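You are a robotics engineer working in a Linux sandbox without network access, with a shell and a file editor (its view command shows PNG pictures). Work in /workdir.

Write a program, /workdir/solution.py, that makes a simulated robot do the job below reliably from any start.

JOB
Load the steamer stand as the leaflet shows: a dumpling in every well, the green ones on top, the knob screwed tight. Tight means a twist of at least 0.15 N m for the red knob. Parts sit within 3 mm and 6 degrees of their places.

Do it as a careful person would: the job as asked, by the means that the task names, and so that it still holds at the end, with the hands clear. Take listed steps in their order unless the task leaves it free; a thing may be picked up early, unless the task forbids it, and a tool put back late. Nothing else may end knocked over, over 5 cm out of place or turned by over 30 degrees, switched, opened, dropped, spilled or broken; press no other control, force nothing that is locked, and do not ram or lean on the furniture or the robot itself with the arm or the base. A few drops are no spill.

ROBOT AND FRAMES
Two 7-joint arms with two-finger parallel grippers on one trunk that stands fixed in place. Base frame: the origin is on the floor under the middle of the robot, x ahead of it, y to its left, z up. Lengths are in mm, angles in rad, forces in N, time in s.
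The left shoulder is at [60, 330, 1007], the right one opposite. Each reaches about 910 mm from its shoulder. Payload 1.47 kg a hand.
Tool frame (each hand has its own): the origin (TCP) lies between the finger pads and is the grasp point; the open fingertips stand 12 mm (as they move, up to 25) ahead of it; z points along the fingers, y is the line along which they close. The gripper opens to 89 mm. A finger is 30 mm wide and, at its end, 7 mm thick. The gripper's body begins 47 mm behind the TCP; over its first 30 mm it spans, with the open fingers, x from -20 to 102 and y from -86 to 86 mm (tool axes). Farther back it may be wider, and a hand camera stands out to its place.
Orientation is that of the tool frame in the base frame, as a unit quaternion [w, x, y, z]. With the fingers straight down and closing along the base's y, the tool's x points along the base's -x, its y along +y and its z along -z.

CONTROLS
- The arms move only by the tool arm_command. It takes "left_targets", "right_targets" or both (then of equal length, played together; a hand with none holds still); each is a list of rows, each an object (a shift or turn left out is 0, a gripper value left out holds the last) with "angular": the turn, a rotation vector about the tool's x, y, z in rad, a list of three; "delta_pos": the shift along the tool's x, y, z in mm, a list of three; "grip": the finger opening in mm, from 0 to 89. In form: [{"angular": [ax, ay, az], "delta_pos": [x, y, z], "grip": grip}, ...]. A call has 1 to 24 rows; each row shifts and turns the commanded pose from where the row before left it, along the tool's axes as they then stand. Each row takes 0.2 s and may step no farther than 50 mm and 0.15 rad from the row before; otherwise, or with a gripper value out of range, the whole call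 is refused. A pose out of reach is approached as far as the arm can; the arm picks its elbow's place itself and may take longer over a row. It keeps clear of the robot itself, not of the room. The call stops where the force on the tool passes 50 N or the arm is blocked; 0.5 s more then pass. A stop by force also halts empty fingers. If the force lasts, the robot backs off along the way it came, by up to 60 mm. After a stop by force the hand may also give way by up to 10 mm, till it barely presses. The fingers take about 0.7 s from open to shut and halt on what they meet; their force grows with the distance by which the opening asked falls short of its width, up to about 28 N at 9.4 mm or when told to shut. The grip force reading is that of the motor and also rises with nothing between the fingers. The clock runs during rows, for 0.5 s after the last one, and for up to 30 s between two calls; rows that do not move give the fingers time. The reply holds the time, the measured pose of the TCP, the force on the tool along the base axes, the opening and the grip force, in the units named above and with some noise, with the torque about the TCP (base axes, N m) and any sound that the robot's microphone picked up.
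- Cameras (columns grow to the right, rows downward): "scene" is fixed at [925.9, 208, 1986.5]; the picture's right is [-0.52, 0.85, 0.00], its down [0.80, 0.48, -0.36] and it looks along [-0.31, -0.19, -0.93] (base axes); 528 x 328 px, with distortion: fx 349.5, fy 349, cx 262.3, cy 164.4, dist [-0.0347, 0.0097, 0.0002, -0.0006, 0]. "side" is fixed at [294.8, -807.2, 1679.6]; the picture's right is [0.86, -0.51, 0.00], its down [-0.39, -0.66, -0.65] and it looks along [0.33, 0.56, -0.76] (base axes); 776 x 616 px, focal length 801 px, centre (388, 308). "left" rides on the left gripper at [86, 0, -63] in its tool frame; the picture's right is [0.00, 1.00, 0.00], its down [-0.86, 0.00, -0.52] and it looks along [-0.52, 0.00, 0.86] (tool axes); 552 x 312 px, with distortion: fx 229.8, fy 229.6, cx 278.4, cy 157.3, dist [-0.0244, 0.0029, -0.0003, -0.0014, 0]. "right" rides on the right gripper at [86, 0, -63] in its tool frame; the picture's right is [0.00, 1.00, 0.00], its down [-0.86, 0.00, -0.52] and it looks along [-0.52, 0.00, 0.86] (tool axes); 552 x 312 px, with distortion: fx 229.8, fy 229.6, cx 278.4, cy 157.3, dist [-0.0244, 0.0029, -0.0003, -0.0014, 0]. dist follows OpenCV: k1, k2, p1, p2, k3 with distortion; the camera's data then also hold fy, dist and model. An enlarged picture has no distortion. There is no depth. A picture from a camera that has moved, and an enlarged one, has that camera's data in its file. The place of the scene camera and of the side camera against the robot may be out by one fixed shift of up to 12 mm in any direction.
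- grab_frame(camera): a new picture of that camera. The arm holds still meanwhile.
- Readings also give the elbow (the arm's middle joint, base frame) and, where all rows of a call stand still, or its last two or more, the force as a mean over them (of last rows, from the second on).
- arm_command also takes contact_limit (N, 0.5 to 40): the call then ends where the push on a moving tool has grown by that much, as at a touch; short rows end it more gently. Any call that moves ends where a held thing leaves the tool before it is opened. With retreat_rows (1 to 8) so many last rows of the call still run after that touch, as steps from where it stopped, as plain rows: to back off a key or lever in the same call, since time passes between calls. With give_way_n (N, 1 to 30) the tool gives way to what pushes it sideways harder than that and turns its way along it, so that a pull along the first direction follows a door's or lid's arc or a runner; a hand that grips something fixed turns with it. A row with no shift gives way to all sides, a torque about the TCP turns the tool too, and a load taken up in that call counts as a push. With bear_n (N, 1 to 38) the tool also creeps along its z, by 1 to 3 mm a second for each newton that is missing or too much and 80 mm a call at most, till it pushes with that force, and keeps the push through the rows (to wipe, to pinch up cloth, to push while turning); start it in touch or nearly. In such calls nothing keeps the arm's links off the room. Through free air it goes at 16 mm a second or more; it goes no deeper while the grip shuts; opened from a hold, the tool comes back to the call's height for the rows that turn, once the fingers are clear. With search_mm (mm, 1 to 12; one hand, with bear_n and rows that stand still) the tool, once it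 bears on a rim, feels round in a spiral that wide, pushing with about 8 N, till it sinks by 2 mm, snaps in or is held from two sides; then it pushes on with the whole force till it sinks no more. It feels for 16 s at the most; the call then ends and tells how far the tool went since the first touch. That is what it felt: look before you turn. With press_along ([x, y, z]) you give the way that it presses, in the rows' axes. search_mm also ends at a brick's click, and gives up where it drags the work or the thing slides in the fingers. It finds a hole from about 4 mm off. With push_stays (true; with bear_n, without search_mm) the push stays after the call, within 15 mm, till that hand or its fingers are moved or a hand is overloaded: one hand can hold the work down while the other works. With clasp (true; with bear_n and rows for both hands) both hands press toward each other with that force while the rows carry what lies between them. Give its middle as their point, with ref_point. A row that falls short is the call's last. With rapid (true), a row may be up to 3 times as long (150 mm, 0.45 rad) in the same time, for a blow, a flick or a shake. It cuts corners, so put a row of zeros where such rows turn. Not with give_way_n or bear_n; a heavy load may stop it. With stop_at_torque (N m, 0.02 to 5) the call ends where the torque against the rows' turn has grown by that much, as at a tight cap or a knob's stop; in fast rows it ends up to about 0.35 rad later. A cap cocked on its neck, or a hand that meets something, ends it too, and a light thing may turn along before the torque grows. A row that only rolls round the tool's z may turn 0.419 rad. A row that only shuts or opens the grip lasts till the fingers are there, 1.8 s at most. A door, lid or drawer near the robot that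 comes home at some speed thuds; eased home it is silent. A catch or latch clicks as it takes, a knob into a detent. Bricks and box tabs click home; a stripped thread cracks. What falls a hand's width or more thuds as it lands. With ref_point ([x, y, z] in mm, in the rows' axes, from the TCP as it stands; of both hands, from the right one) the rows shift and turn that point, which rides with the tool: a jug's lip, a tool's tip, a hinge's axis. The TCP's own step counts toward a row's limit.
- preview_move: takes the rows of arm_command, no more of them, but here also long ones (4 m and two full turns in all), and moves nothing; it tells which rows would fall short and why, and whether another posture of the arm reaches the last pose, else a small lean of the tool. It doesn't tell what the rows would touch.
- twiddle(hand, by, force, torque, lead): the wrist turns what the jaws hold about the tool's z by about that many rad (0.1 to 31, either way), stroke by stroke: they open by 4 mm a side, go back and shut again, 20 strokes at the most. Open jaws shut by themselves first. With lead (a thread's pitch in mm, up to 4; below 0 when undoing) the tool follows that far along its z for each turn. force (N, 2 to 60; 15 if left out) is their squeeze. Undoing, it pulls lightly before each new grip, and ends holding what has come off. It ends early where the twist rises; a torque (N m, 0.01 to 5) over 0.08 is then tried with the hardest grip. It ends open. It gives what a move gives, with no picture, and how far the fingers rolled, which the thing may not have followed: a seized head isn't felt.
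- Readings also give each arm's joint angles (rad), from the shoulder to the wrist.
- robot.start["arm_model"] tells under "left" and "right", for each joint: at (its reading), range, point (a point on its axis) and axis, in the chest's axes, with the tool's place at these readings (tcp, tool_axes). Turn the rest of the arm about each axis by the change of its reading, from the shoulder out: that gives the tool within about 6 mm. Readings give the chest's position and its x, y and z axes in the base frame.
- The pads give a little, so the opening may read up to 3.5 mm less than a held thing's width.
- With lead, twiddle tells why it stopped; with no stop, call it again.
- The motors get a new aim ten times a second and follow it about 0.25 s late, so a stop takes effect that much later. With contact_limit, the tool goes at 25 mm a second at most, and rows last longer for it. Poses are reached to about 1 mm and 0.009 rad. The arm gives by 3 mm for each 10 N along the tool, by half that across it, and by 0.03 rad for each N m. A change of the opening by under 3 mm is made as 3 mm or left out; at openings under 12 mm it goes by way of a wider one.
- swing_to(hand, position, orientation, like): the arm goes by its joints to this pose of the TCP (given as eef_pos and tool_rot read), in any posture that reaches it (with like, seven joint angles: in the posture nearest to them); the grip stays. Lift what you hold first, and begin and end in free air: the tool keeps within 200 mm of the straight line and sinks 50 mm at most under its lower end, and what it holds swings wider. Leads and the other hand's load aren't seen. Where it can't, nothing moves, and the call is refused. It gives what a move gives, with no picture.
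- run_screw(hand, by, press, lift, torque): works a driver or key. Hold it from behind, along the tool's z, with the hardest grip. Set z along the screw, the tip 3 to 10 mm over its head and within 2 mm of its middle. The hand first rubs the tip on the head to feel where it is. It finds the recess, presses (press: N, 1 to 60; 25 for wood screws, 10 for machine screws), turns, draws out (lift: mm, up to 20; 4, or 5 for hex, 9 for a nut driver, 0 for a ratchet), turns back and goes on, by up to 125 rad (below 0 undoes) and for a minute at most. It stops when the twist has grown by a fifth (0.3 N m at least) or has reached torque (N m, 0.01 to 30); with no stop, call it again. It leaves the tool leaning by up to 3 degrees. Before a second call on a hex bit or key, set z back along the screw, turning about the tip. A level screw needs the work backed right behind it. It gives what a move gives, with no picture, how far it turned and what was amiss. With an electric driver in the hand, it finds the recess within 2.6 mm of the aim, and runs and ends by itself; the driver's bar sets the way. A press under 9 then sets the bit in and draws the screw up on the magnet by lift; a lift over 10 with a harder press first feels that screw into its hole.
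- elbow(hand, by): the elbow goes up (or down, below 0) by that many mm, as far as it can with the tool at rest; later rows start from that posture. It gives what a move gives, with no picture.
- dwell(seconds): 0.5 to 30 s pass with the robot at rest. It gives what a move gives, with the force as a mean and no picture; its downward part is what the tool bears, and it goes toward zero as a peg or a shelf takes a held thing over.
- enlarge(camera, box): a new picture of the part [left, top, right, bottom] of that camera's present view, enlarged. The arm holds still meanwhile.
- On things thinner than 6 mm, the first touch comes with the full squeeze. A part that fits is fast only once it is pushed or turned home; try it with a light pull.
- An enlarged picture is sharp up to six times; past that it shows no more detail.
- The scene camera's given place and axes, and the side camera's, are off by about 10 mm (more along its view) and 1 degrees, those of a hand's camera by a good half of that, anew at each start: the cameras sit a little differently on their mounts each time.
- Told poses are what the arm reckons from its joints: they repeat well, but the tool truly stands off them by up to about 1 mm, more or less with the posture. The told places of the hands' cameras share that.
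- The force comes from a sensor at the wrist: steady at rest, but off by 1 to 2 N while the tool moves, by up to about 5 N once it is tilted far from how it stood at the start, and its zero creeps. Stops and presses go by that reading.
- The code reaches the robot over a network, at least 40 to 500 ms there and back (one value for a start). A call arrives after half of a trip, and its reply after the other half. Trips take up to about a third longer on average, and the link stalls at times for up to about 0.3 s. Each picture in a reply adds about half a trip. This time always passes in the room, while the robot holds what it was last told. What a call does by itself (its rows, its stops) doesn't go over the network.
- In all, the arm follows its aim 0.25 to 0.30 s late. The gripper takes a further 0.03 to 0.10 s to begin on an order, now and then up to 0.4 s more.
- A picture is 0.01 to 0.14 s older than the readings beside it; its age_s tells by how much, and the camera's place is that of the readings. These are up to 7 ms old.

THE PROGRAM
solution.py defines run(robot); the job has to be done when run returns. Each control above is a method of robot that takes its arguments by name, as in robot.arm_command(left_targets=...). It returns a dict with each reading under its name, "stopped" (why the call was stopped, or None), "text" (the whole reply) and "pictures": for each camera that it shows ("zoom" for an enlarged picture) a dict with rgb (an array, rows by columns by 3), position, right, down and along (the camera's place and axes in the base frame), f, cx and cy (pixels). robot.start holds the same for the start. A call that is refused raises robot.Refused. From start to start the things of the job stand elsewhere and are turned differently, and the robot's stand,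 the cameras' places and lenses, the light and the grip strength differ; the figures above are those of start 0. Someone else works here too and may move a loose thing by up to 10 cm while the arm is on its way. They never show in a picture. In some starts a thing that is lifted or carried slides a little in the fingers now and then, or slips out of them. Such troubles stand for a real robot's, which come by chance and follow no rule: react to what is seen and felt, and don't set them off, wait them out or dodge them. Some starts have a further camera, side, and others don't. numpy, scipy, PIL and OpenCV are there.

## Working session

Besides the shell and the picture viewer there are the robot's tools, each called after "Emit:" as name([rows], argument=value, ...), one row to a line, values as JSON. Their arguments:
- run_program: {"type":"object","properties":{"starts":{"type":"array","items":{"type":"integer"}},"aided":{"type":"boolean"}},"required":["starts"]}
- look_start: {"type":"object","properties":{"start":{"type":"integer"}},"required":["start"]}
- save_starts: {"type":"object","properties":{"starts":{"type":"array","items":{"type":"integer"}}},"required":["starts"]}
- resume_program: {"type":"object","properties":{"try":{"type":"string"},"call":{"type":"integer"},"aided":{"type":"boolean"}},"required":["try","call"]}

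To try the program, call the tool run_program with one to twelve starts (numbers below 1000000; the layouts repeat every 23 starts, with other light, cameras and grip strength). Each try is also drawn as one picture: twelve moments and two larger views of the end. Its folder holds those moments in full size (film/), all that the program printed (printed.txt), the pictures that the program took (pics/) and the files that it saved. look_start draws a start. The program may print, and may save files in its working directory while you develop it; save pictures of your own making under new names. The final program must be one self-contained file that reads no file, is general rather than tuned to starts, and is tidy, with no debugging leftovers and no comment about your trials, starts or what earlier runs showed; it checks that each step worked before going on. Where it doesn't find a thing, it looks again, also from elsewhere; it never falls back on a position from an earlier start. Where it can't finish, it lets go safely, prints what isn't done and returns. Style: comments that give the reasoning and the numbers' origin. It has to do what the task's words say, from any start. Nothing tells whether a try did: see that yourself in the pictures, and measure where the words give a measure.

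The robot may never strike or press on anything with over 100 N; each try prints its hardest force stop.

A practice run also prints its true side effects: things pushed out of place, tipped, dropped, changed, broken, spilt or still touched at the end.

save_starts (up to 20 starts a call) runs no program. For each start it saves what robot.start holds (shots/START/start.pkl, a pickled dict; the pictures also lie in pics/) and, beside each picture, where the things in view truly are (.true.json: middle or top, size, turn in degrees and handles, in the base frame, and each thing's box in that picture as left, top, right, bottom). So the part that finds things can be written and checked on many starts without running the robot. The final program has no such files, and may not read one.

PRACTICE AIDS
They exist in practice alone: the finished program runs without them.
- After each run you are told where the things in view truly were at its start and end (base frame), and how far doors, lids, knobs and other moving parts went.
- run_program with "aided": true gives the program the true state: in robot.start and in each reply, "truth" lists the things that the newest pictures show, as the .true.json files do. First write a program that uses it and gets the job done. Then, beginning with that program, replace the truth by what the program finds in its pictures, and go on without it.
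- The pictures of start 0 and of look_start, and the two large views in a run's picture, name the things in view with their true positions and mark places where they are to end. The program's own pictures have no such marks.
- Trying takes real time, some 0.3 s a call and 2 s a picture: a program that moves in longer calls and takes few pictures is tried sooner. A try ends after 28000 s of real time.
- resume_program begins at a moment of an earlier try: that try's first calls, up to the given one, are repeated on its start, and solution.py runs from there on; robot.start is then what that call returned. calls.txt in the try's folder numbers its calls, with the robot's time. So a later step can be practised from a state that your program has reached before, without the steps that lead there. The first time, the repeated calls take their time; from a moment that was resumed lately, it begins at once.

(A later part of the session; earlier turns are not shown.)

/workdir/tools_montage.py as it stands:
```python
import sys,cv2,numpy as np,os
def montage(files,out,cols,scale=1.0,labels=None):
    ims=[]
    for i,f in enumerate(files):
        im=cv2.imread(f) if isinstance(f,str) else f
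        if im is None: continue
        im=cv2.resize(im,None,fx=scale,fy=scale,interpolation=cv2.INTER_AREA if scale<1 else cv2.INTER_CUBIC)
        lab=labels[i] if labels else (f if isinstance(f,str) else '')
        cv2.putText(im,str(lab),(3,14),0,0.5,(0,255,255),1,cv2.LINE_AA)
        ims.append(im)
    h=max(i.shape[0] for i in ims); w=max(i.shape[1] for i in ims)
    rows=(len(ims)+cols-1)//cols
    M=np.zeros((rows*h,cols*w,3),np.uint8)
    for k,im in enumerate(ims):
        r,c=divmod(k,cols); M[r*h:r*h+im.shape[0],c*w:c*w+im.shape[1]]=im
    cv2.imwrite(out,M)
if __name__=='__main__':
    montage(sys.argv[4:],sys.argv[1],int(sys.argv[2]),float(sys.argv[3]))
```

```bash
cd /workdir && ls dev && cat dev/lib.py | head -80 && grep -l "state.pkl" dev/*.py
```

```text
ba.py
base.py
build.py
c1.py
c2.py
col.py
d1.py
d2.py
d3.py
d4.py
d5.py
d6.py
e1.py
e2.py
e20.py
e21.py
e22.py
e3.py
e4.py
e5.py
e6.py
e7.py
e8.py
e9.py
ed.py
f1.py
f2.py
f3.py
fits.py
g1.py
h1.py
h2.py
i1.py
i2.py
i3.py
i4.py
i5.py
i6.py
i7.py
i8.py
insp.py
k1.py
k2.py
kin.py
lay.py
lib.py
map.py
map2.py
pl.py
pol.py
prof.py
prof2.py
prof3.py
r1.py
r2.py
r3.py
r4.py
r5.py
s1.py
show.py
t1.py
t2.py
t3.py
t4.py
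t5.py
t6.py
t7.py
t8.py
v0.py
w1.py
w2.py
import sys,glob,json,pickle,types,os
sys.path.insert(0,'/workdir')
from tools_montage import montage
import numpy as np, cv2
def code():
    m=types.ModuleType('sol'); sys.modules['sol']=m
    src=''.join(open(f).read() for f in sorted(glob.glob('/workdir/src/*.py')))
    open('/workdir/tmp/all.py','w').write(src)
    exec(compile(src,'/workdir/tmp/all.py','exec'),m.__dict__); return m
S=code()
def rundir(r):
    return r if os.path.isdir(r) else sorted(glob.glob(f'/workdir/runs/{r}*'))[0]
def load(r,only=None):
    "views of a run"
    d=rundir(r); L=pickle.load(open(d+'/log.pkl','rb')); files=sorted(glob.glob(d+'/pics/*_zoom.png'),key=lambda f:int(os.path.basename(f).split('_')[0])); V=[]
    for n,(e,f) in enumerate(zip([e[1] for e in L if e[0]=='pic'],files)):
        if only is not None and n not in only: V.append(None); continue
        pic=json.load(open(f[:-3]+'json')); pic['rgb']=cv2.imread(f)[...,::-1].copy()
        cam=types.SimpleNamespace(told_place=e['told'],place=e['place'],axes=e['axes'],tint=e.get('tint',np.array([.3,-.3,4.4])),pad_give=1.5)
        v=S.View(pic,cam,e['gap']); v.meta=e; v.n=n; V.append(v)
    for e in L:
        if e[0]=='cover' and e[1]<len(V) and V[e[1]] is not None: V[e[1]].covered=cv2.imdecode(e[2],0).astype(np.float32)
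    return V,L
def bgr(v): return v.picture['rgb'][...,::-1].copy()
def truth(start):
    T={}
    for f in glob.glob(f'/workdir/shots/{start%23}/pics/*.true.json'):
        for t in json.load(open(f))['things']: T[t['name'],tuple(t['centre'])]=t
    return list(T.values())

def draw(im,v,thing,col=(0,255,255),k=1):
    P,uv,n=S.outline(v,thing)
    for p in uv: cv2.circle(im,tuple((((p+.5)*k-.5)*16).round().astype(int)),10,col,-1,cv2.LINE_AA,4)
    a=(v.project(np.array([thing.centre,thing.centre+thing.axis*15]))*k).astype(int); cv2.line(im,tuple(a[0]),tuple(a[1]),col,1,cv2.LINE_AA)
    return im
RUNS=['014_start1','014_start4','014_start8','014_start10','015_start25','015_start28','015_start32','015_start41','015_start42','015_start44']
def survey(r):
    V,L=load('runs/'+r); V=[v for v in V if v.meta['by'].endswith('/run')]
    for h in('left','right'):
        W=[v for v in V if v.meta['hand']==h]; cam=W[0].camera
        for v in W: v.camera=cam
        S.measure_tint(cam,[v for v in W if v.C[0]>500])
    return V

def states(r): return [e[1] for e in pickle.load(open(rundir(r)+'/log.pkl','rb')) if e[0]=='state']
def job(state):
    j=S.Job(types.SimpleNamespace(start=pickle.load(open('/workdir/shots/0/start.pkl','rb')))); S.restore(j,state); return j
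def scans(r):
    "list of (zoom views, wide views) for each survey of a job run"
    L=pickle.load(open(rundir(r)+'/log.pkl','rb')); P=[e[1] for e in L if e[0]=='pic']
    idx=[i for i,e in enumerate(P) if e['by'].split('/')[-1] in('scan','get_bearings')]
    V,_=load(r,set(idx)); out=[]
    for i in idx:
        if not out or i-last>5: out.append(([],[]))
        last=i; out[-1][int(V[i].f<300)].append(V[i])
    for Z,W in out:
        for h in('left','right'):
            A=[v for v in Z+W if v.meta['hand']==h]
            if not A: continue
            for v in A: v.camera=A[-1].camera
            S.measure_tint(A[-1].camera,[v for v in A if v.C[0]>500 and v.f>300])
    return out
KINDS={k.name:k for k in (*S.SMALL,S.PLATE,S.FOOT,S.ROD)}
def mkview(pic,e):
    cam=types.SimpleNamespace(told_place=e['told'],place=e['place'],axes=e['axes'],tint=e.get('tint'))
    v=S.View(pic,cam,e['gap']); v.meta=e; return v
def crop(v,centre,r=27,size=260,things=(),pts=None):
    "upright crop round a point"
    c=v.project(centre); k=size/(2*r*float(v.scale(centre)))
    M=np.array([[-k,0,size/2+k*c[0]],[0,-k,size/2+k*c[1]]])
    im=cv2.warpAffine(bgr(v),M,(size,size),flags=cv2.INTER_CUBIC)
    for t,col in things:
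        for p in S.outline(v,t)[1]: cv2.circle(im,tuple(((M@np.r_[p,1])*16).round().astype(int)),12,col,-1,cv2.LINE_AA,4)
    for P,col in pts or []:
        for p in P: cv2.circle(im,tuple(((M@np.r_[p,1])*16).round().astype(int)),14,col,-1,cv2.LINE_AA,4)
    return im
```

```bash
cd /workdir && for d in runs/03[3456]_*; do echo -n "$d "; grep -h "^survey" $d/dbg.txt | head -1 | cut -c1-32 | tr '\n' ' '; grep -h "^20 knob.*final" $d/dbg.txt | tail -1 | cut -c1-130; echo; done | grep -v '^$' | awk '{print}' | grep "\[67\|\[68\|\[66"
```

```text
runs/033_start10 survey [677.09  39.89 775.  ] 26 
runs/033_start21 survey [677.65  39.99 775.  ] 20 
runs/033_start3 survey [679.2   89.62 775.  ] 20 20 knob left [570. -26. 784.] tilt 0 pitch 0 [ 0.   0.  24.7] ('final', np.float64(943.0), 0) mark -0.7 clock 1494.9 plan 17.9
runs/033_start4 survey [677.39  40.32 775.  ] 20 
runs/034_start10 survey [676.91  40.13 775.  ] 26 
runs/034_start21 survey [678.48  39.9  775.  ] 20 
runs/034_start3 survey [679.41  89.77 775.  ] 20 20 knob left [570. -24. 784.] tilt 0 pitch 0 [ 0.   0.  24.7] ('final', np.float64(943.0), 0) mark -0.6 clock 1174.7 plan 9.2
runs/034_start4 survey [677.47  40.11 775.  ] 20 20 knob left [570. -56. 784.] tilt 0 pitch 0 [ 0.   0.  24.7] ('final', np.float64(943.0), 0) mark -1.5 clock 1093.7 plan 12.1
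runs/035_start102 survey [678.69  38.64 775.  ] 26 20 knob left [574. -73. 784.] tilt 0 pitch 0 [ 0.   0.  24.7] ('final', np.float64(943.0), 0) mark -1.5 clock 1205.9 plan 11.1
runs/035_start113 survey [678.55  40.38 775.  ] 20 20 knob left [572. -55. 784.] tilt 0 pitch 0 [ 0.   0.  24.7] ('final', np.float64(943.0), 2) mark -2.8 clock 1457.9 plan 18.3
runs/036_start10 survey [676.92  39.96 775.  ] 26 20 knob left [569. -70. 784.] tilt 0 pitch 0 [ 0.   0.  24.7] ('final', np.float64(943.0), 0) mark -1.5 clock 880.2 plan 9.6
runs/036_start21 survey [678.3   40.17 775.  ] 20 20 knob left [570. -56. 784.] tilt 0 pitch 0 [ 0.   0.  24.7] ('final', np.float64(943.0), 2) mark -2.8 clock 1511.8 plan 10.9
runs/036_start96 survey [679.68  39.96 775.  ] 20 20 knob left [571. -55. 784.] tilt 0 pitch 0 [ 0.   0.  24.7] ('final', np.float64(943.0), 2) mark -2.8 clock 1511.8 plan 13.9
```

```bash
cd /workdir && cat src/c_camera.py src/d_shapes.py
```

```text
# ----------------------------------------------------------------------------------------------
# Hand cameras
# ----------------------------------------------------------------------------------------------
CAMERA_LEAN = 31.14    # degrees by which a hand camera looks towards its fingers
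CAMERA_AXES = turn((0, -1, 0), CAMERA_LEAN) @ turn(UP, 90)      # right, down and along in the tool frame
PAD_GIVE = 1.5         # the fingers stand about this much farther apart than the gap reads
TONE_WEIGHTS = np.float32([2, 2, 1])       # hue tells more of an edge than brightness does


class View:
    """An enlarged (hence undistorted) picture and the true pose of the camera that took it."""

    def __init__(self, picture, camera, gap):
        self.picture, self.camera = picture, camera
        self.rgb = cv2.GaussianBlur(picture["rgb"].astype(np.float32), (0, 0), 0.7)
        self.f = picture["f"]
        self.centre = np.array([picture["cx"], picture["cy"]]) - 0.5        # in array indices
        self.size = np.array(self.rgb.shape[1::-1])
        told = np.column_stack([picture["right"], picture["down"], picture["along"]])
        tool_R = Rotation.from_matrix(told @ CAMERA_AXES.T).as_matrix()
        tool_p = np.array(picture["position"]) - tool_R @ camera.told_place
        self.C, self.A = tool_p + tool_R @ camera.place, tool_R @ camera.axes
        self.covered = np.zeros(self.rgb.shape[:2], np.float32)
        for box in finger_boxes(gap + PAD_GIVE) + [-2, 2, -0.5, 0.5, 0, 0.5]:
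            self.cover(tool_p + corners(box) @ tool_R.T)

    def project(self, points):
        d = (points - self.C) @ self.A
        return self.centre + self.f * d[..., :2] / np.maximum(d[..., 2:], 1.0)

    def rays(self, uv):
        d = (np.asarray(uv, float) - self.centre) / self.f
        return np.concatenate([d, np.ones_like(d[..., :1])], -1) @ self.A.T

    def at_height(self, uv, z):
        d = self.rays(uv)
        return self.C + d * (z - self.C[2]) / np.minimum(d[..., 2:], -1e-3)

    def scale(self, point):
        """Pixels per mm at this point."""
        return self.f / np.maximum((point - self.C) @ self.A[:, 2], 1.0)

    def holds(self, uv, border=0.0):
        return ((uv >= border) & (uv <= self.size - 1 - border)).all(-1)

    def shows(self, uv, border=3.0):
        """Which of these pixels lie in the picture and are not known to be covered."""
        return self.holds(uv, border) & (sample(self.covered, uv) < 0.5)

    def cover(self, points):
        """Leave out what lies behind a convex body."""
        if len(points):
            cv2.fillConvexPoly(self.covered, cv2.convexHull(np.clip(self.project(points), -3e4, 3e4).astype(np.int32)), 1)

    @cached_property
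    def raw_tone(self):
        red, green, blue = np.moveaxis(np.log(self.rgb + 4), -1, 0)
        return np.dstack([red - green, blue - green, green])

    @cached_property
    def tone(self):
        """Log of red/green, of blue/green and of green, each less the board's: free of cast and exposure."""
        return self.raw_tone - self.camera.tint.astype(np.float32)

    @cached_property
    def contrast(self):
        """Change of tone across two pixels."""
        steps = [cv2.Sobel(self.raw_tone, -1, *d, scale=0.25) * TONE_WEIGHTS for d in ((1, 0), (0, 1))]
        return np.sqrt((np.square(steps)).sum((0, 3)))


def sample(image, uv):
    """Bilinear values of an image at pixel places of any shape."""
    flat = uv.reshape(-1, 2).astype(np.float32)
    padded = np.pad(flat, ((0, 256 - len(flat) % 256), (0, 0))).reshape(-1, 256, 2)       # remap wants a picture
    values = cv2.remap(image, padded, None, cv2.INTER_LINEAR, borderMode=cv2.BORDER_REPLICATE)
    return values.reshape(-1, *image.shape[2:])[:len(flat)].reshape(uv.shape[:-1] + image.shape[2:])


def peak_place(values, places, width):
    """Sub-sample place of the highest peak in each row, from the peak's upper half."""
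    top = values.argmax(-1)[..., None]
    weight = np.clip(values - 0.5 * values.max(-1, keepdims=True), 0, None)
    weight = weight * (abs(np.arange(values.shape[-1]) - top) <= width) + 1e-9
    return (weight * places).sum(-1) / weight.sum(-1)


class Camera:
    """A hand camera.  It sits some 6 mm and 0.6 degrees off its told pose, far too much for threading
    a part onto the rod, so its true pose is worked out from the outlines of the fingers."""

    WIDTH, HEIGHT = 552, 312

    def __init__(self, arm):
        self.arm = arm
        self.lens = arm.robot.start["pictures"][arm.name]
        self.told_place = np.array([86.2, 0.0, -63.3])
        self.place, self.axes = self.told_place, CAMERA_AXES
        self.tint = np.array([0.3, -0.3, 4.4])      # the board's tone, until it has been measured

    def shoot(self, box):
        box = np.clip(np.round(box), 0, [self.WIDTH, self.HEIGHT] * 2).astype(int).tolist()
        reply = self.arm.robot.enlarge(camera=self.arm.name, box=box)
        picture = reply["pictures"]["zoom"]
        if reply.get("truth"): LOG.append(('truth', reply["truth"]))  #DBG
        view = View(picture, self, self.arm.gap)
        view.n = sum(1 for e in LOG if e[0] == 'pic'); LOG.append(('pic', dict(hand=self.arm.name, gap=self.arm.gap, told=self.told_place, place=self.place, axes=self.axes, tint=self.tint, clock=self.arm.clock, joints=self.arm.joints, at=self.arm.at, aim=self.arm.p, by=traceback.extract_stack(limit=4)[0].name + '/' + traceback.extract_stack(limit=3)[0].name + '/' + traceback.extract_stack(limit=2)[0].name)))  #DBG
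        return view

    def sight(self, point, p, R):
        """With the tool in this pose: a point in the camera's axes, and its pixel in the whole view."""
        d = (R.T @ (point - p) - self.place) @ self.axes
        return d, np.array([self.lens["cx"], self.lens["cy"]]) + self.lens["f"] * d[:2] / d[2]

    def shoot_at(self, point, radius):
        """A picture of all within `radius` of a point."""
        d, middle = self.sight(point, self.arm.at, self.arm.at_R)
        half = np.clip(self.lens["f"] * radius * np.linalg.norm(d) / d[2] ** 2, 24, 155)
        middle = np.clip(middle, half, np.array([self.WIDTH, self.HEIGHT]) - half)
        return self.shoot(np.r_[middle - half, middle + half])

    def pose_for(self, point, distance, yaw, slant):
        """Tool pose that looks at a point from this far, `slant` degrees off the vertical."""
        R = attitude(yaw, np.asarray(slant) - CAMERA_LEAN)
        return point - distance * apply(R, self.axes[:, 2]) - apply(R, self.place), R

    @staticmethod
    def finger_edges(shut, side):
        """Points on one finger's outline (tool frame), the edges' directions and their outward sides."""
        edges = [((15, 2.6, 0), (15, 5.2, 0), (0, 0, 1), 5),                           # tip
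                 ((17.4, 5.95, -4), (17.4, 5.95, -12 if shut else -9), (0, 1, 0), 8)]  # blade
        if shut:
            edges += [((9.1, 12.85, -15), (9.1, 12.85, -36), (0, 1, 0), 20)]           # backing
        else:
            edges += [((10, 0, 0), (-10, 0, 0), (0, -1, 0), 12),                       # pad's end
                      ((-14.5, 0, -5), (-14.5, 0, -28), (0, -1, 0), 20)]               # pad's far side
        origin = np.array([0, 0, 23.15] if shut else [0, 44.43, 10.97])
        rows = [(origin + point, np.subtract(b, a), out) for a, b, out, n in edges for point in np.linspace(a, b, n)]
        return np.swapaxes(np.array(rows) * [1, side, 1], 0, 1)

    def calibrate(self):
        """Fit the camera's pose to the open and the shut fingers.  False if they don't stand out here."""
        arm = self.arm
        arm.grip(0)
        shut = self.shoot([200, 170, 356, 270])
        self.told_place = arm.at_R.T @ (shut.picture["position"] - arm.at)
        arm.grip(89)
        views = [(shut, True, -1), (shut, True, 1),
                 (self.shoot([60, 180, 230, 312]), False, -1), (self.shoot([326, 180, 496, 312]), False, 1)]
        return self.fit_fingers(views)

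    def fit_fingers(self, views):
        def pixels(view, points, x):
            d = (points - x[..., None, :3]) @ Rotation.from_rotvec(x.reshape(-1, 6)[0, 3:]).as_matrix() @ CAMERA_AXES
            return view.centre + view.f * d[..., :2] / d[..., 2:]

        def outline(view, edges, x):
            points, along, out = edges
            uv = pixels(view, points, x)
            normal = unit((pixels(view, points + 0.01 * along, x) - uv)[:, ::-1] * [1, -1])
            return uv, normal * np.sign(((pixels(view, points + 0.1 * out, x) - uv) * normal).sum(1))[:, None]

        views = [(view, view.rgb.mean(2), self.finger_edges(shut, side)) for view, shut, side in views]
        # First the shift alone, on a grid: the fingers are darker than whatever lies behind them.
        x = np.r_[self.told_place, 0, 0, 0]
        grid = x + np.pad(np.mgrid[-18:19:1.2, -18:19:1.2, -18:19:1.2].reshape(3, -1).T, ((0, 0), (0, 3)))
        score = 0
        for view, grey, edges in views:
            normal, uv, dim = outline(view, edges, x)[1][::2], pixels(view, edges[0][::2], grid), np.log(grey + 15)
            score = score + np.clip(sample(dim, uv + 6 * normal) - sample(dim, uv - 6 * normal), 0, 0.5).sum(1)
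        x = grid[score.argmax()]
        # Then all six degrees of freedom, on edges sought ever closer to the model's.
        for reach in (12, 12, 8, 5, 4):
            found = []
            for view, grey, edges in views:
                uv, normal = outline(view, edges, x)
                t = np.arange(-reach, reach + 0.1, 0.25)
                profile = sample(grey, uv[:, None] + t[:, None] * normal[:, None])
                rise = profile[:, 4:] - profile[:, :-4]
                offset = peak_place(rise / (profile[:, :-4] + 30) if reach > 5 else rise, t[2:-2], 9)
                good = (rise.max(1) > 4) & view.holds(uv, 8)
                found.append((view, edges[0][good], (uv + offset[:, None] * normal)[good], normal[good]))
            if min(len(points) for _, points, _, _ in found) < 12:
                return False
            fit = least_squares(lambda x: np.concatenate([((pixels(v, P, x) - uv) * n).sum(1) for v, P, uv, n in found]),
                                x, loss="soft_l1", f_scale=0.3, x_scale=[1, 1, 1, 0.01, 0.01, 0.01])
            x = fit.x
        self.place, self.axes = x[:3], Rotation.from_rotvec(x[3:]).as_matrix() @ CAMERA_AXES
        dbg('calib', self.arm.name, x[:3] - self.told_place, np.degrees(x[3:]), (abs(fit.fun) < 0.8).sum(), len(fit.fun), self.told_place)  #DBG
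        return (abs(fit.fun) < 0.8).sum() >= 100        # of 156 points


# ----------------------------------------------------------------------------------------------
# The parts, and how their outlines are fitted to pictures
# ----------------------------------------------------------------------------------------------
# Colours, as tests on View.tone: a is redness, b blueness and l lightness, all 0 for the board.
def is_wheat(a, b, l):
    return (a > -0.27) & (a < -0.09) & (a + b > -0.10) & (a + b < 0.08) & (l > -0.7)


def is_green(a, b, l):
    return (a < -0.33) & (a + b < -0.40)


def is_brass(a, b, l):
    return (b < -0.42) & (a > -0.22) & (a < 0.45)


def is_black(a, b, l):
    return (l < -0.05) & (b > 0.19) & (a < -0.12) & (a + b > -0.03) | (l < -1.2) & (a + b > -0.2) & (a < 0.3)


def is_red(a, b, l):
    return (a > 0.40) & (b < 0.30 + 0.15 * a)


def is_steel(a, b, l):
    return (a < -0.13) & (b > 0.15) & (a + b > -0.07) & (l > -0.2)


def is_cloth(a, b, l):
    return (a < -0.10) & (a > -0.40) & (a + b < -0.06)


def is_wood(a, b, l):
    return (a > -0.13) & (a < 0.22) & (abs(b) < 0.30)


def lathe(profile, spacing=6.0):
    """Points about this far apart on the surface that a profile sweeps round the z axis."""
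    steps = [np.linspace(a, b, math.ceil(math.dist(a, b) / spacing), endpoint=False) for a, b in zip(profile, profile[1:])]
    return np.concatenate([ring(r, max(round(2 * math.pi * r / spacing), 1)) + UP * h
                           for r, h in [*np.concatenate(steps), profile[-1]]])


@dataclass(eq=False)
class Kind:
    """A part of round section.  Each piece is a convex profile of (radius, height) pairs."""
    name: str
    pieces: list
    colour: object = None
    trust: tuple = (0.25, -0.25)       # what a mm of its colour, and of another, counts towards being inside

    def __post_init__(self):
        self.radius, self.height = np.concatenate(self.pieces).max(0)
        self.rings = [np.concatenate([ring(r, 48) + UP * (h - self.height / 2) for r, h in piece])
                      for piece in self.pieces]
        self.shell = np.concatenate([lathe([(0, piece[0][1]), *piece, (0, piece[-1][1])])
                                     for piece in self.pieces]) - UP * self.height / 2


BUN = [[(14, 0), (17.4, 4.7), (18.8, 10.6), (17.7, 17), (14.4, 22.6), (7.9, 27), (0, 29)]]
WHEAT, GREEN = Kind("wheat dumpling", BUN, is_wheat, (0.04, -0.08)), Kind("green dumpling", BUN, is_green)
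SHORT = Kind("short spacer", [[(10, 0), (10, 22)]], is_black, (0.15, 0.0))      # their sides mirror the board
LONG = Kind("long spacer", [[(10, 0), (10, 38)]], is_brass, (0.15, 0.0))
KNOB = Kind("knob", [[(10.4, 0), (10.4, 17)], [(15.7, 17), (15.7, 28.5), (14.4, 30)]], is_red)
PLATE = Kind("plate", [[(73, 17)]], is_steel)      # the rim alone: the wall below it mirrors the table
FOOT = Kind("stand", [[(63.5, 5), (0, 12)]], is_steel)
ROD = Kind("rod", [[(4, 0), (4, 10.7), (2.8, 12)]])                    # its threaded end
DUMPLINGS, SPACERS = (WHEAT, GREEN), (SHORT, LONG)
WELLS = ring(43, 4) + UP * (4 - PLATE.height / 2)                      # their floors, from a plate's centre
VENTS = np.array([well + ring(8, 6, bearing(well)) for well in WELLS])  # six dark holes in each
PLATE.shell = np.concatenate([lathe([(71, 0), (73.5, 17), (70, 17), (69, 5)]), lathe([(11, HUB), (6, HUB)]),
                              *(well + UP * PLATE.height / 2 + ring(21, 22) + UP * 4 for well in WELLS)]) - UP * PLATE.height / 2
FOOT.shell = np.concatenate([lathe([(64, 5), (10, 12)], 8), lathe([(4.2, 12), (4.2, 169)], 5)]) - UP * FOOT.height / 2


@dataclass(eq=False)
class Thing:
    kind: Kind
    centre: np.ndarray         # half way up its axis
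    frame: np.ndarray          # z is its axis
    match: float = 0.0         # the share of its outline that the pictures bore out
    sure: bool = False         # whether it is known which way up it lies
    misses: int = 0            # how often the hand has failed to take it
    moves: int = 0             # how often it has been set aside

    @property
    def axis(self):
        return self.frame[:, 2]

    def place(self, points):
        return self.centre + points @ self.frame.T

    def carried(self, p, R):
        """Where it is in the base frame, if it is given in a frame of this pose."""
        return replace(self, centre=p + R @ self.centre, frame=R @ self.frame)

    def seen_from(self, p, R):
        return self.carried(-R.T @ p, R.T)

    def moved(self, x, match=0.0):
        """Shifted by x[:3] and turned by the rotation vector x[3:]."""
        return replace(self, centre=self.centre + x[:3], frame=Rotation.from_rotvec(x[3:]).as_matrix() @ self.frame, match=match)

    def bottom(self):
        return self.place(self.kind.shell)[:, 2].min()


def standing(kind, point, floor, yaw=0.0):
    return Thing(kind, np.r_[point[:2], floor + kind.height / 2], turn(UP, yaw))


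def outline(view, thing, count=72):
    """Visible points on a thing's silhouette: in space, in the picture, and their outward normals."""
    hulls, rows = [], []
    for rings in thing.kind.rings:
        points = thing.place(rings)
        uv = view.project(points)
        order = cv2.convexHull(uv.astype(np.float32), returnPoints=False)[:, 0]
        hulls.append(np.c_[points, uv][np.r_[order, order[0]]])
    loops = list(hulls)
    facing = unit(view.C - thing.centre) @ thing.axis
    if thing.kind in (SHORT, LONG, ROD) and abs(facing) > 0.65:      # a flat end's rim stands out all round
        end = slice(-48, None) if facing > 0 else slice(0, 48)
        order = cv2.convexHull(uv[end].astype(np.float32), returnPoints=False)[:, 0]
        loops.append(np.c_[points, uv][end][np.r_[order, order[0]]])
    for hull in loops:
        steps = np.diff(hull, axis=0)
        along = np.r_[0, np.cumsum(np.hypot(steps[:, 3], steps[:, 4]) + 1e-6)]
        t = (np.arange(count) + 0.5) / count * along[-1]
        i = np.searchsorted(along, t) - 1
        row = np.c_[hull[i] + steps[i] * ((t - along[i]) / np.diff(along)[i])[:, None], unit(steps[i][:, [4, 3]] * [1, -1])]
        for other in hulls if len(hulls) > 1 else []:
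            if other is not hull:
                contour = other[:, 3:].astype(np.float32)
                row = row[[cv2.pointPolygonTest(contour, tuple(uv), True) < -1 for uv in row[:, 3:5]]]
        rows.append(row)
    rows = np.concatenate(rows)
    rows = rows[view.shows(rows[:, 3:5])]
    return rows[:, :3], rows[:, 3:5], rows[:, 5:]


def seek_edges(view, kind, uv, normal, scale, reach):
    """Along each normal, the likeliest edge within `reach` mm: its offset in mm and its strength, 0..1."""
    t = np.arange(-math.ceil(reach * scale) - 3, math.ceil(reach * scale) + 3.1, 0.5)
    lines = uv[:, None] + t[:, None] * normal[:, None]
    aside = normal[:, None, ::-1] * [1, -1]
    tone = sum(sample(view.tone, lines + k * aside) for k in (-1, 0, 1)) / 3
    step = np.linalg.norm((tone[:, 4:] - tone[:, :-4]) * TONE_WEIGHTS, axis=-1)
    strength, t = step / (step + 0.15), t[2:-2]
    score = strength - 0.1 * abs(t) / (reach * scale) - 9 * (abs(t) > reach * scale)
    if kind.colour:
        inside = kind.colour(*np.moveaxis(tone[:, 2:-2], -1, 0))
        score += np.cumsum(np.where(inside, *kind.trust), 1) * 0.5 / scale
    if kind is WHEAT:      # it is as pale as flour and cloth, but smooth: its edge is the first from inside
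        score[:, 7:] -= np.maximum.accumulate(strength, 1)[:, :-7]
    best = score.argmax(1)
    near = abs(np.arange(len(t)) - best[:, None]) <= 4
    # Halfway up a step is found in plain intensities; logarithms would pull it towards the dark side.
    plain = sample(view.rgb, lines)
    rise = np.linalg.norm(plain[:, 3:-1] - plain[:, 1:-3], axis=-1)
    return peak_place(rise * near, t, 4) / scale, (strength * near).max(1)


def fit_outline(views, guess, slack, reaches=(6, 4, 2, 1.2), tolerance=0.6, axes=np.eye(3)):
    """Move and tilt a thing until its silhouettes lie on the pictures' edges.

    `slack` says how far it may plausibly be from the guess: mm along the three axes, then degrees of tilt."""
    thing = replace(guess, match=0.0)
    firmness = np.eye(6) / math.radians(slack[3]) ** 2
    firmness[:3, :3] = axes / np.square(slack[:3]) @ axes.T
    for reach in reaches:
        rows, offsets, weights = [], [], []
        for view in views:
            points, uv, normal = outline(view, thing)
            if len(uv) >= 12:
                scale = float(view.scale(thing.centre))
                offset, strength = seek_edges(view, thing.kind, uv, normal, scale, reach)
                out = np.c_[normal, -((uv - view.centre) * normal).sum(1) / view.f] @ view.A.T
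                out *= (view.scale(points) / scale)[:, None]
                rows.append(np.c_[out, np.cross(points - thing.centre, out)])
                offsets.append(offset)
                weights.append(np.clip((strength - 0.2) / 0.2, 0, 1))
        if not rows:
            return thing
        rows, offsets, weights = map(np.concatenate, (rows, offsets, weights))
        strayed = np.r_[thing.centre - guess.centre, np.cross(guess.axis, thing.axis)]
        x = np.zeros(6)
        for spread in np.maximum(reach * np.array([1, 0.5, 0.3, 0.2, 0.2]), 0.3):
            w = weights / (1 + ((offsets - rows @ x) / spread) ** 2) ** 2       # edge points err by about 1 mm
            x = np.linalg.solve(rows.T @ (w[:, None] * rows) + firmness + np.diag([0, 0, 0, 3, 3, 3]),
                                rows.T @ (w * offsets) - firmness @ strayed)
        thing = thing.moved(x, (weights / (1 + ((offsets - rows @ x) / tolerance) ** 4)).mean())
    return thing


def best_loop(scores):
    """One column in each row of a table that closes on itself, so that scores are high and jumps small."""
    jumps, total, steps = np.arange(-6, 7), 0 * scores[0], []
    for row in np.vstack([scores] * 3):       # three laps, so that the middle one joins up
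        options = np.array([np.roll(total, jump) - 0.012 * jump ** 2 for jump in jumps])
        steps.append(jumps[options.argmax(0)])
        total = options.max(0) + row
    path = [total.argmax()]
    for step in steps[:0:-1]:
        path.append((path[-1] - step[path[-1]]) % len(total))
    return np.array(path[::-1][len(scores):2 * len(scores)])


def tangent_planes(view, centre):
    """Trace a dumpling within 5 mm of `centre`.  Returns the normals of planes that touch it and pass
    through the camera, and how far they lie from `centre`."""
    sight, radii = unit(centre - view.C), np.arange(10, 25, 0.1)
    rays = ring(1, 120) @ swing(sight).T
    points = centre + radii[:, None] * rays[:, None]
    tone = np.mean([sample(view.tone, view.project(points + aside * np.cross(sight, rays)[:, None]))
                    for aside in np.linspace(-0.4, 0.4, 5)], 0)
    step = np.linalg.norm((np.roll(tone, 2, 1) - np.roll(tone, -2, 1)) * TONE_WEIGHTS, axis=-1)
    shown = view.shows(view.project(points))
    strength = step / (step + 0.1) * shown * (abs(radii - 17.5) < 7.2)
    # Its inside is smooth, so an edge counts less if another lies between it and the middle.
    inner = np.maximum.accumulate(strength * (radii > 12), 1)
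    path = best_loop(strength - 0.5 * np.pad(inner, ((0, 0), (8, 0)))[:, :-8])
    seen = ndimage.minimum_filter1d(shown[np.arange(len(rays)), path], 5, mode="wrap")
    extent = (rays[seen] @ rays[seen].T * radii[path[seen]]).max(1, initial=0)
    normals = unit(rays[seen] - np.outer(extent / np.linalg.norm(centre - view.C), sight))
    return normals, normals @ (view.C - centre)


def weigh_axes(view, centre, axes):
    """How well a dumpling with each of these axes matches its silhouette (0..1), and where its centre then is."""
    normals, extents = tangent_planes(view, centre)
    if len(normals) < 40:
        return np.zeros(len(axes)), np.tile(centre, (len(axes), 1))
    rises = np.linspace(-1, 1, 801)
    support = (np.c_[np.sqrt(1 - rises ** 2), rises] @ (np.array(BUN[0]) - [0, WHEAT.height / 2]).T).max(1)
    excess, sight = extents - np.interp(axes @ normals.T, rises, support), unit(centre - view.C)
    fits = np.ones_like(excess)
    for _ in range(4):      # the shift is free, as arm and camera err by more than the shapes differ
        firmness = np.einsum("ak,ki,kj->aij", fits ** 2, normals, normals) + 0.3 * np.outer(sight, sight)
        shifts = apply(np.linalg.inv(firmness), (fits ** 2 * excess) @ normals)
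        fits = 1 / (1 + ((excess - shifts @ normals.T) / 0.4) ** 2)
    return fits.mean(1), centre + shifts


def fit_part(view, guess, slack):
    """A small part's place from one close view, its height and the way it lies being known."""
    fit = fit_outline([view], guess, (slack, slack, 0.3, 0.3))
    if guess.kind in DUMPLINGS:        # round shapes are traced more truly than they are fitted
        (match,), (centre,) = weigh_axes(view, fit.centre, fit.axis[None])
        fit = replace(fit, centre=view.at_height(view.project(centre), guess.centre[2]), match=match)
    # A spacer mirrors what is round it, so its outline alone may have to do.
    return fit if coloured_share([view], fit) > 0.3 or fit.kind in SPACERS and fit.match > 0.6 else replace(fit, match=0.0)


def coloured_share(views, thing):
    """How much of the thing's inside has its kind's colour."""
    shares = []
    for view in views:
        uv = outline(view, thing)[1]
        middle = view.project(thing.centre)
        uv = np.concatenate([middle + k * (uv - middle) for k in (0.6, 0.7, 0.8)])
        uv = uv[view.shows(uv)]
        smooth = sample(view.contrast, uv) < 0.08 + 0.08 / view.scale(thing.centre)
        shares.append(thing.kind.colour(*sample(view.tone, uv).T) & (smooth | (thing.kind is not WHEAT)))
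    return np.concatenate(shares + [[False]]).mean()


def dark_spots(view, scale):
    """Centres of the spots that are of a vent's size (2.4 mm) and darker than all round them."""
    grey = view.rgb.mean(2)
    around = cv2.morphologyEx(grey, cv2.MORPH_CLOSE, disc(2.5 * scale))
    dark = 1 - grey / (around + 1)
    count, labels, stats, _ = cv2.connectedComponentsWithStats((dark > 0.2).astype(np.uint8))
    size, area = stats[:, 2:4].max(1) / scale, stats[:, 4] / scale ** 2
    keep = np.nonzero((area > 0.5) & (size < 5) & (np.arange(count) > 0))[0]
    return np.reshape(ndimage.center_of_mass(dark - 0.15, labels, keep), (-1, 2))[:, ::-1]


def fit_vents(views, guess, slack, reach=12.0):
    """Fit a plate's pose to its vents, sought within `reach` mm of the guess.  Its match is their count.

    `slack`: mm along x, y and z, degrees of tilt and of yaw."""
    pairs = []
    for view in views:
        spots = dark_spots(view, float(view.scale(guess.centre)))
        for vents in VENTS if len(spots) >= 4 else []:
            uv, scale = view.project(guess.place(vents)), view.scale(guess.place(vents[0]))
            shifts = (spots[:, None] - uv).reshape(-1, 2)
            shifts = shifts[np.linalg.norm(shifts, axis=1) < reach * scale]
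            if len(shifts):
                miss, nearest = cKDTree(spots).query(uv + shifts[:, None])
                best = np.minimum(miss, 2 * scale).sum(1).argmin()
                hit = miss[best] < 2 * scale
                if hit.sum() >= 4:          # a hexagon that is off by one side shares two corners only
                    pairs.append((view, vents[hit], spots[nearest[best, hit]], scale))
    if not pairs:
        return replace(guess, match=0)
    firmness = 1 / np.r_[slack[:3], np.radians([slack[3], slack[3], slack[4]])]
    errors = lambda x: np.concatenate([(v.project(guess.moved(x).place(P)) - uv) / s for v, P, uv, s in pairs])
    x = least_squares(lambda x: np.r_[errors(x).ravel(), 0.3 * firmness * x], np.zeros(6), loss="soft_l1",
                      f_scale=0.3, x_scale=[1, 1, 1, 0.02, 0.02, 0.02]).x
    return guess.moved(x, (np.linalg.norm(errors(x), axis=1) < 1.2).sum())


def disc(radius):
    return cv2.getStructuringElement(cv2.MORPH_ELLIPSE, (2 * max(round(radius), 1) + 1,) * 2)
```

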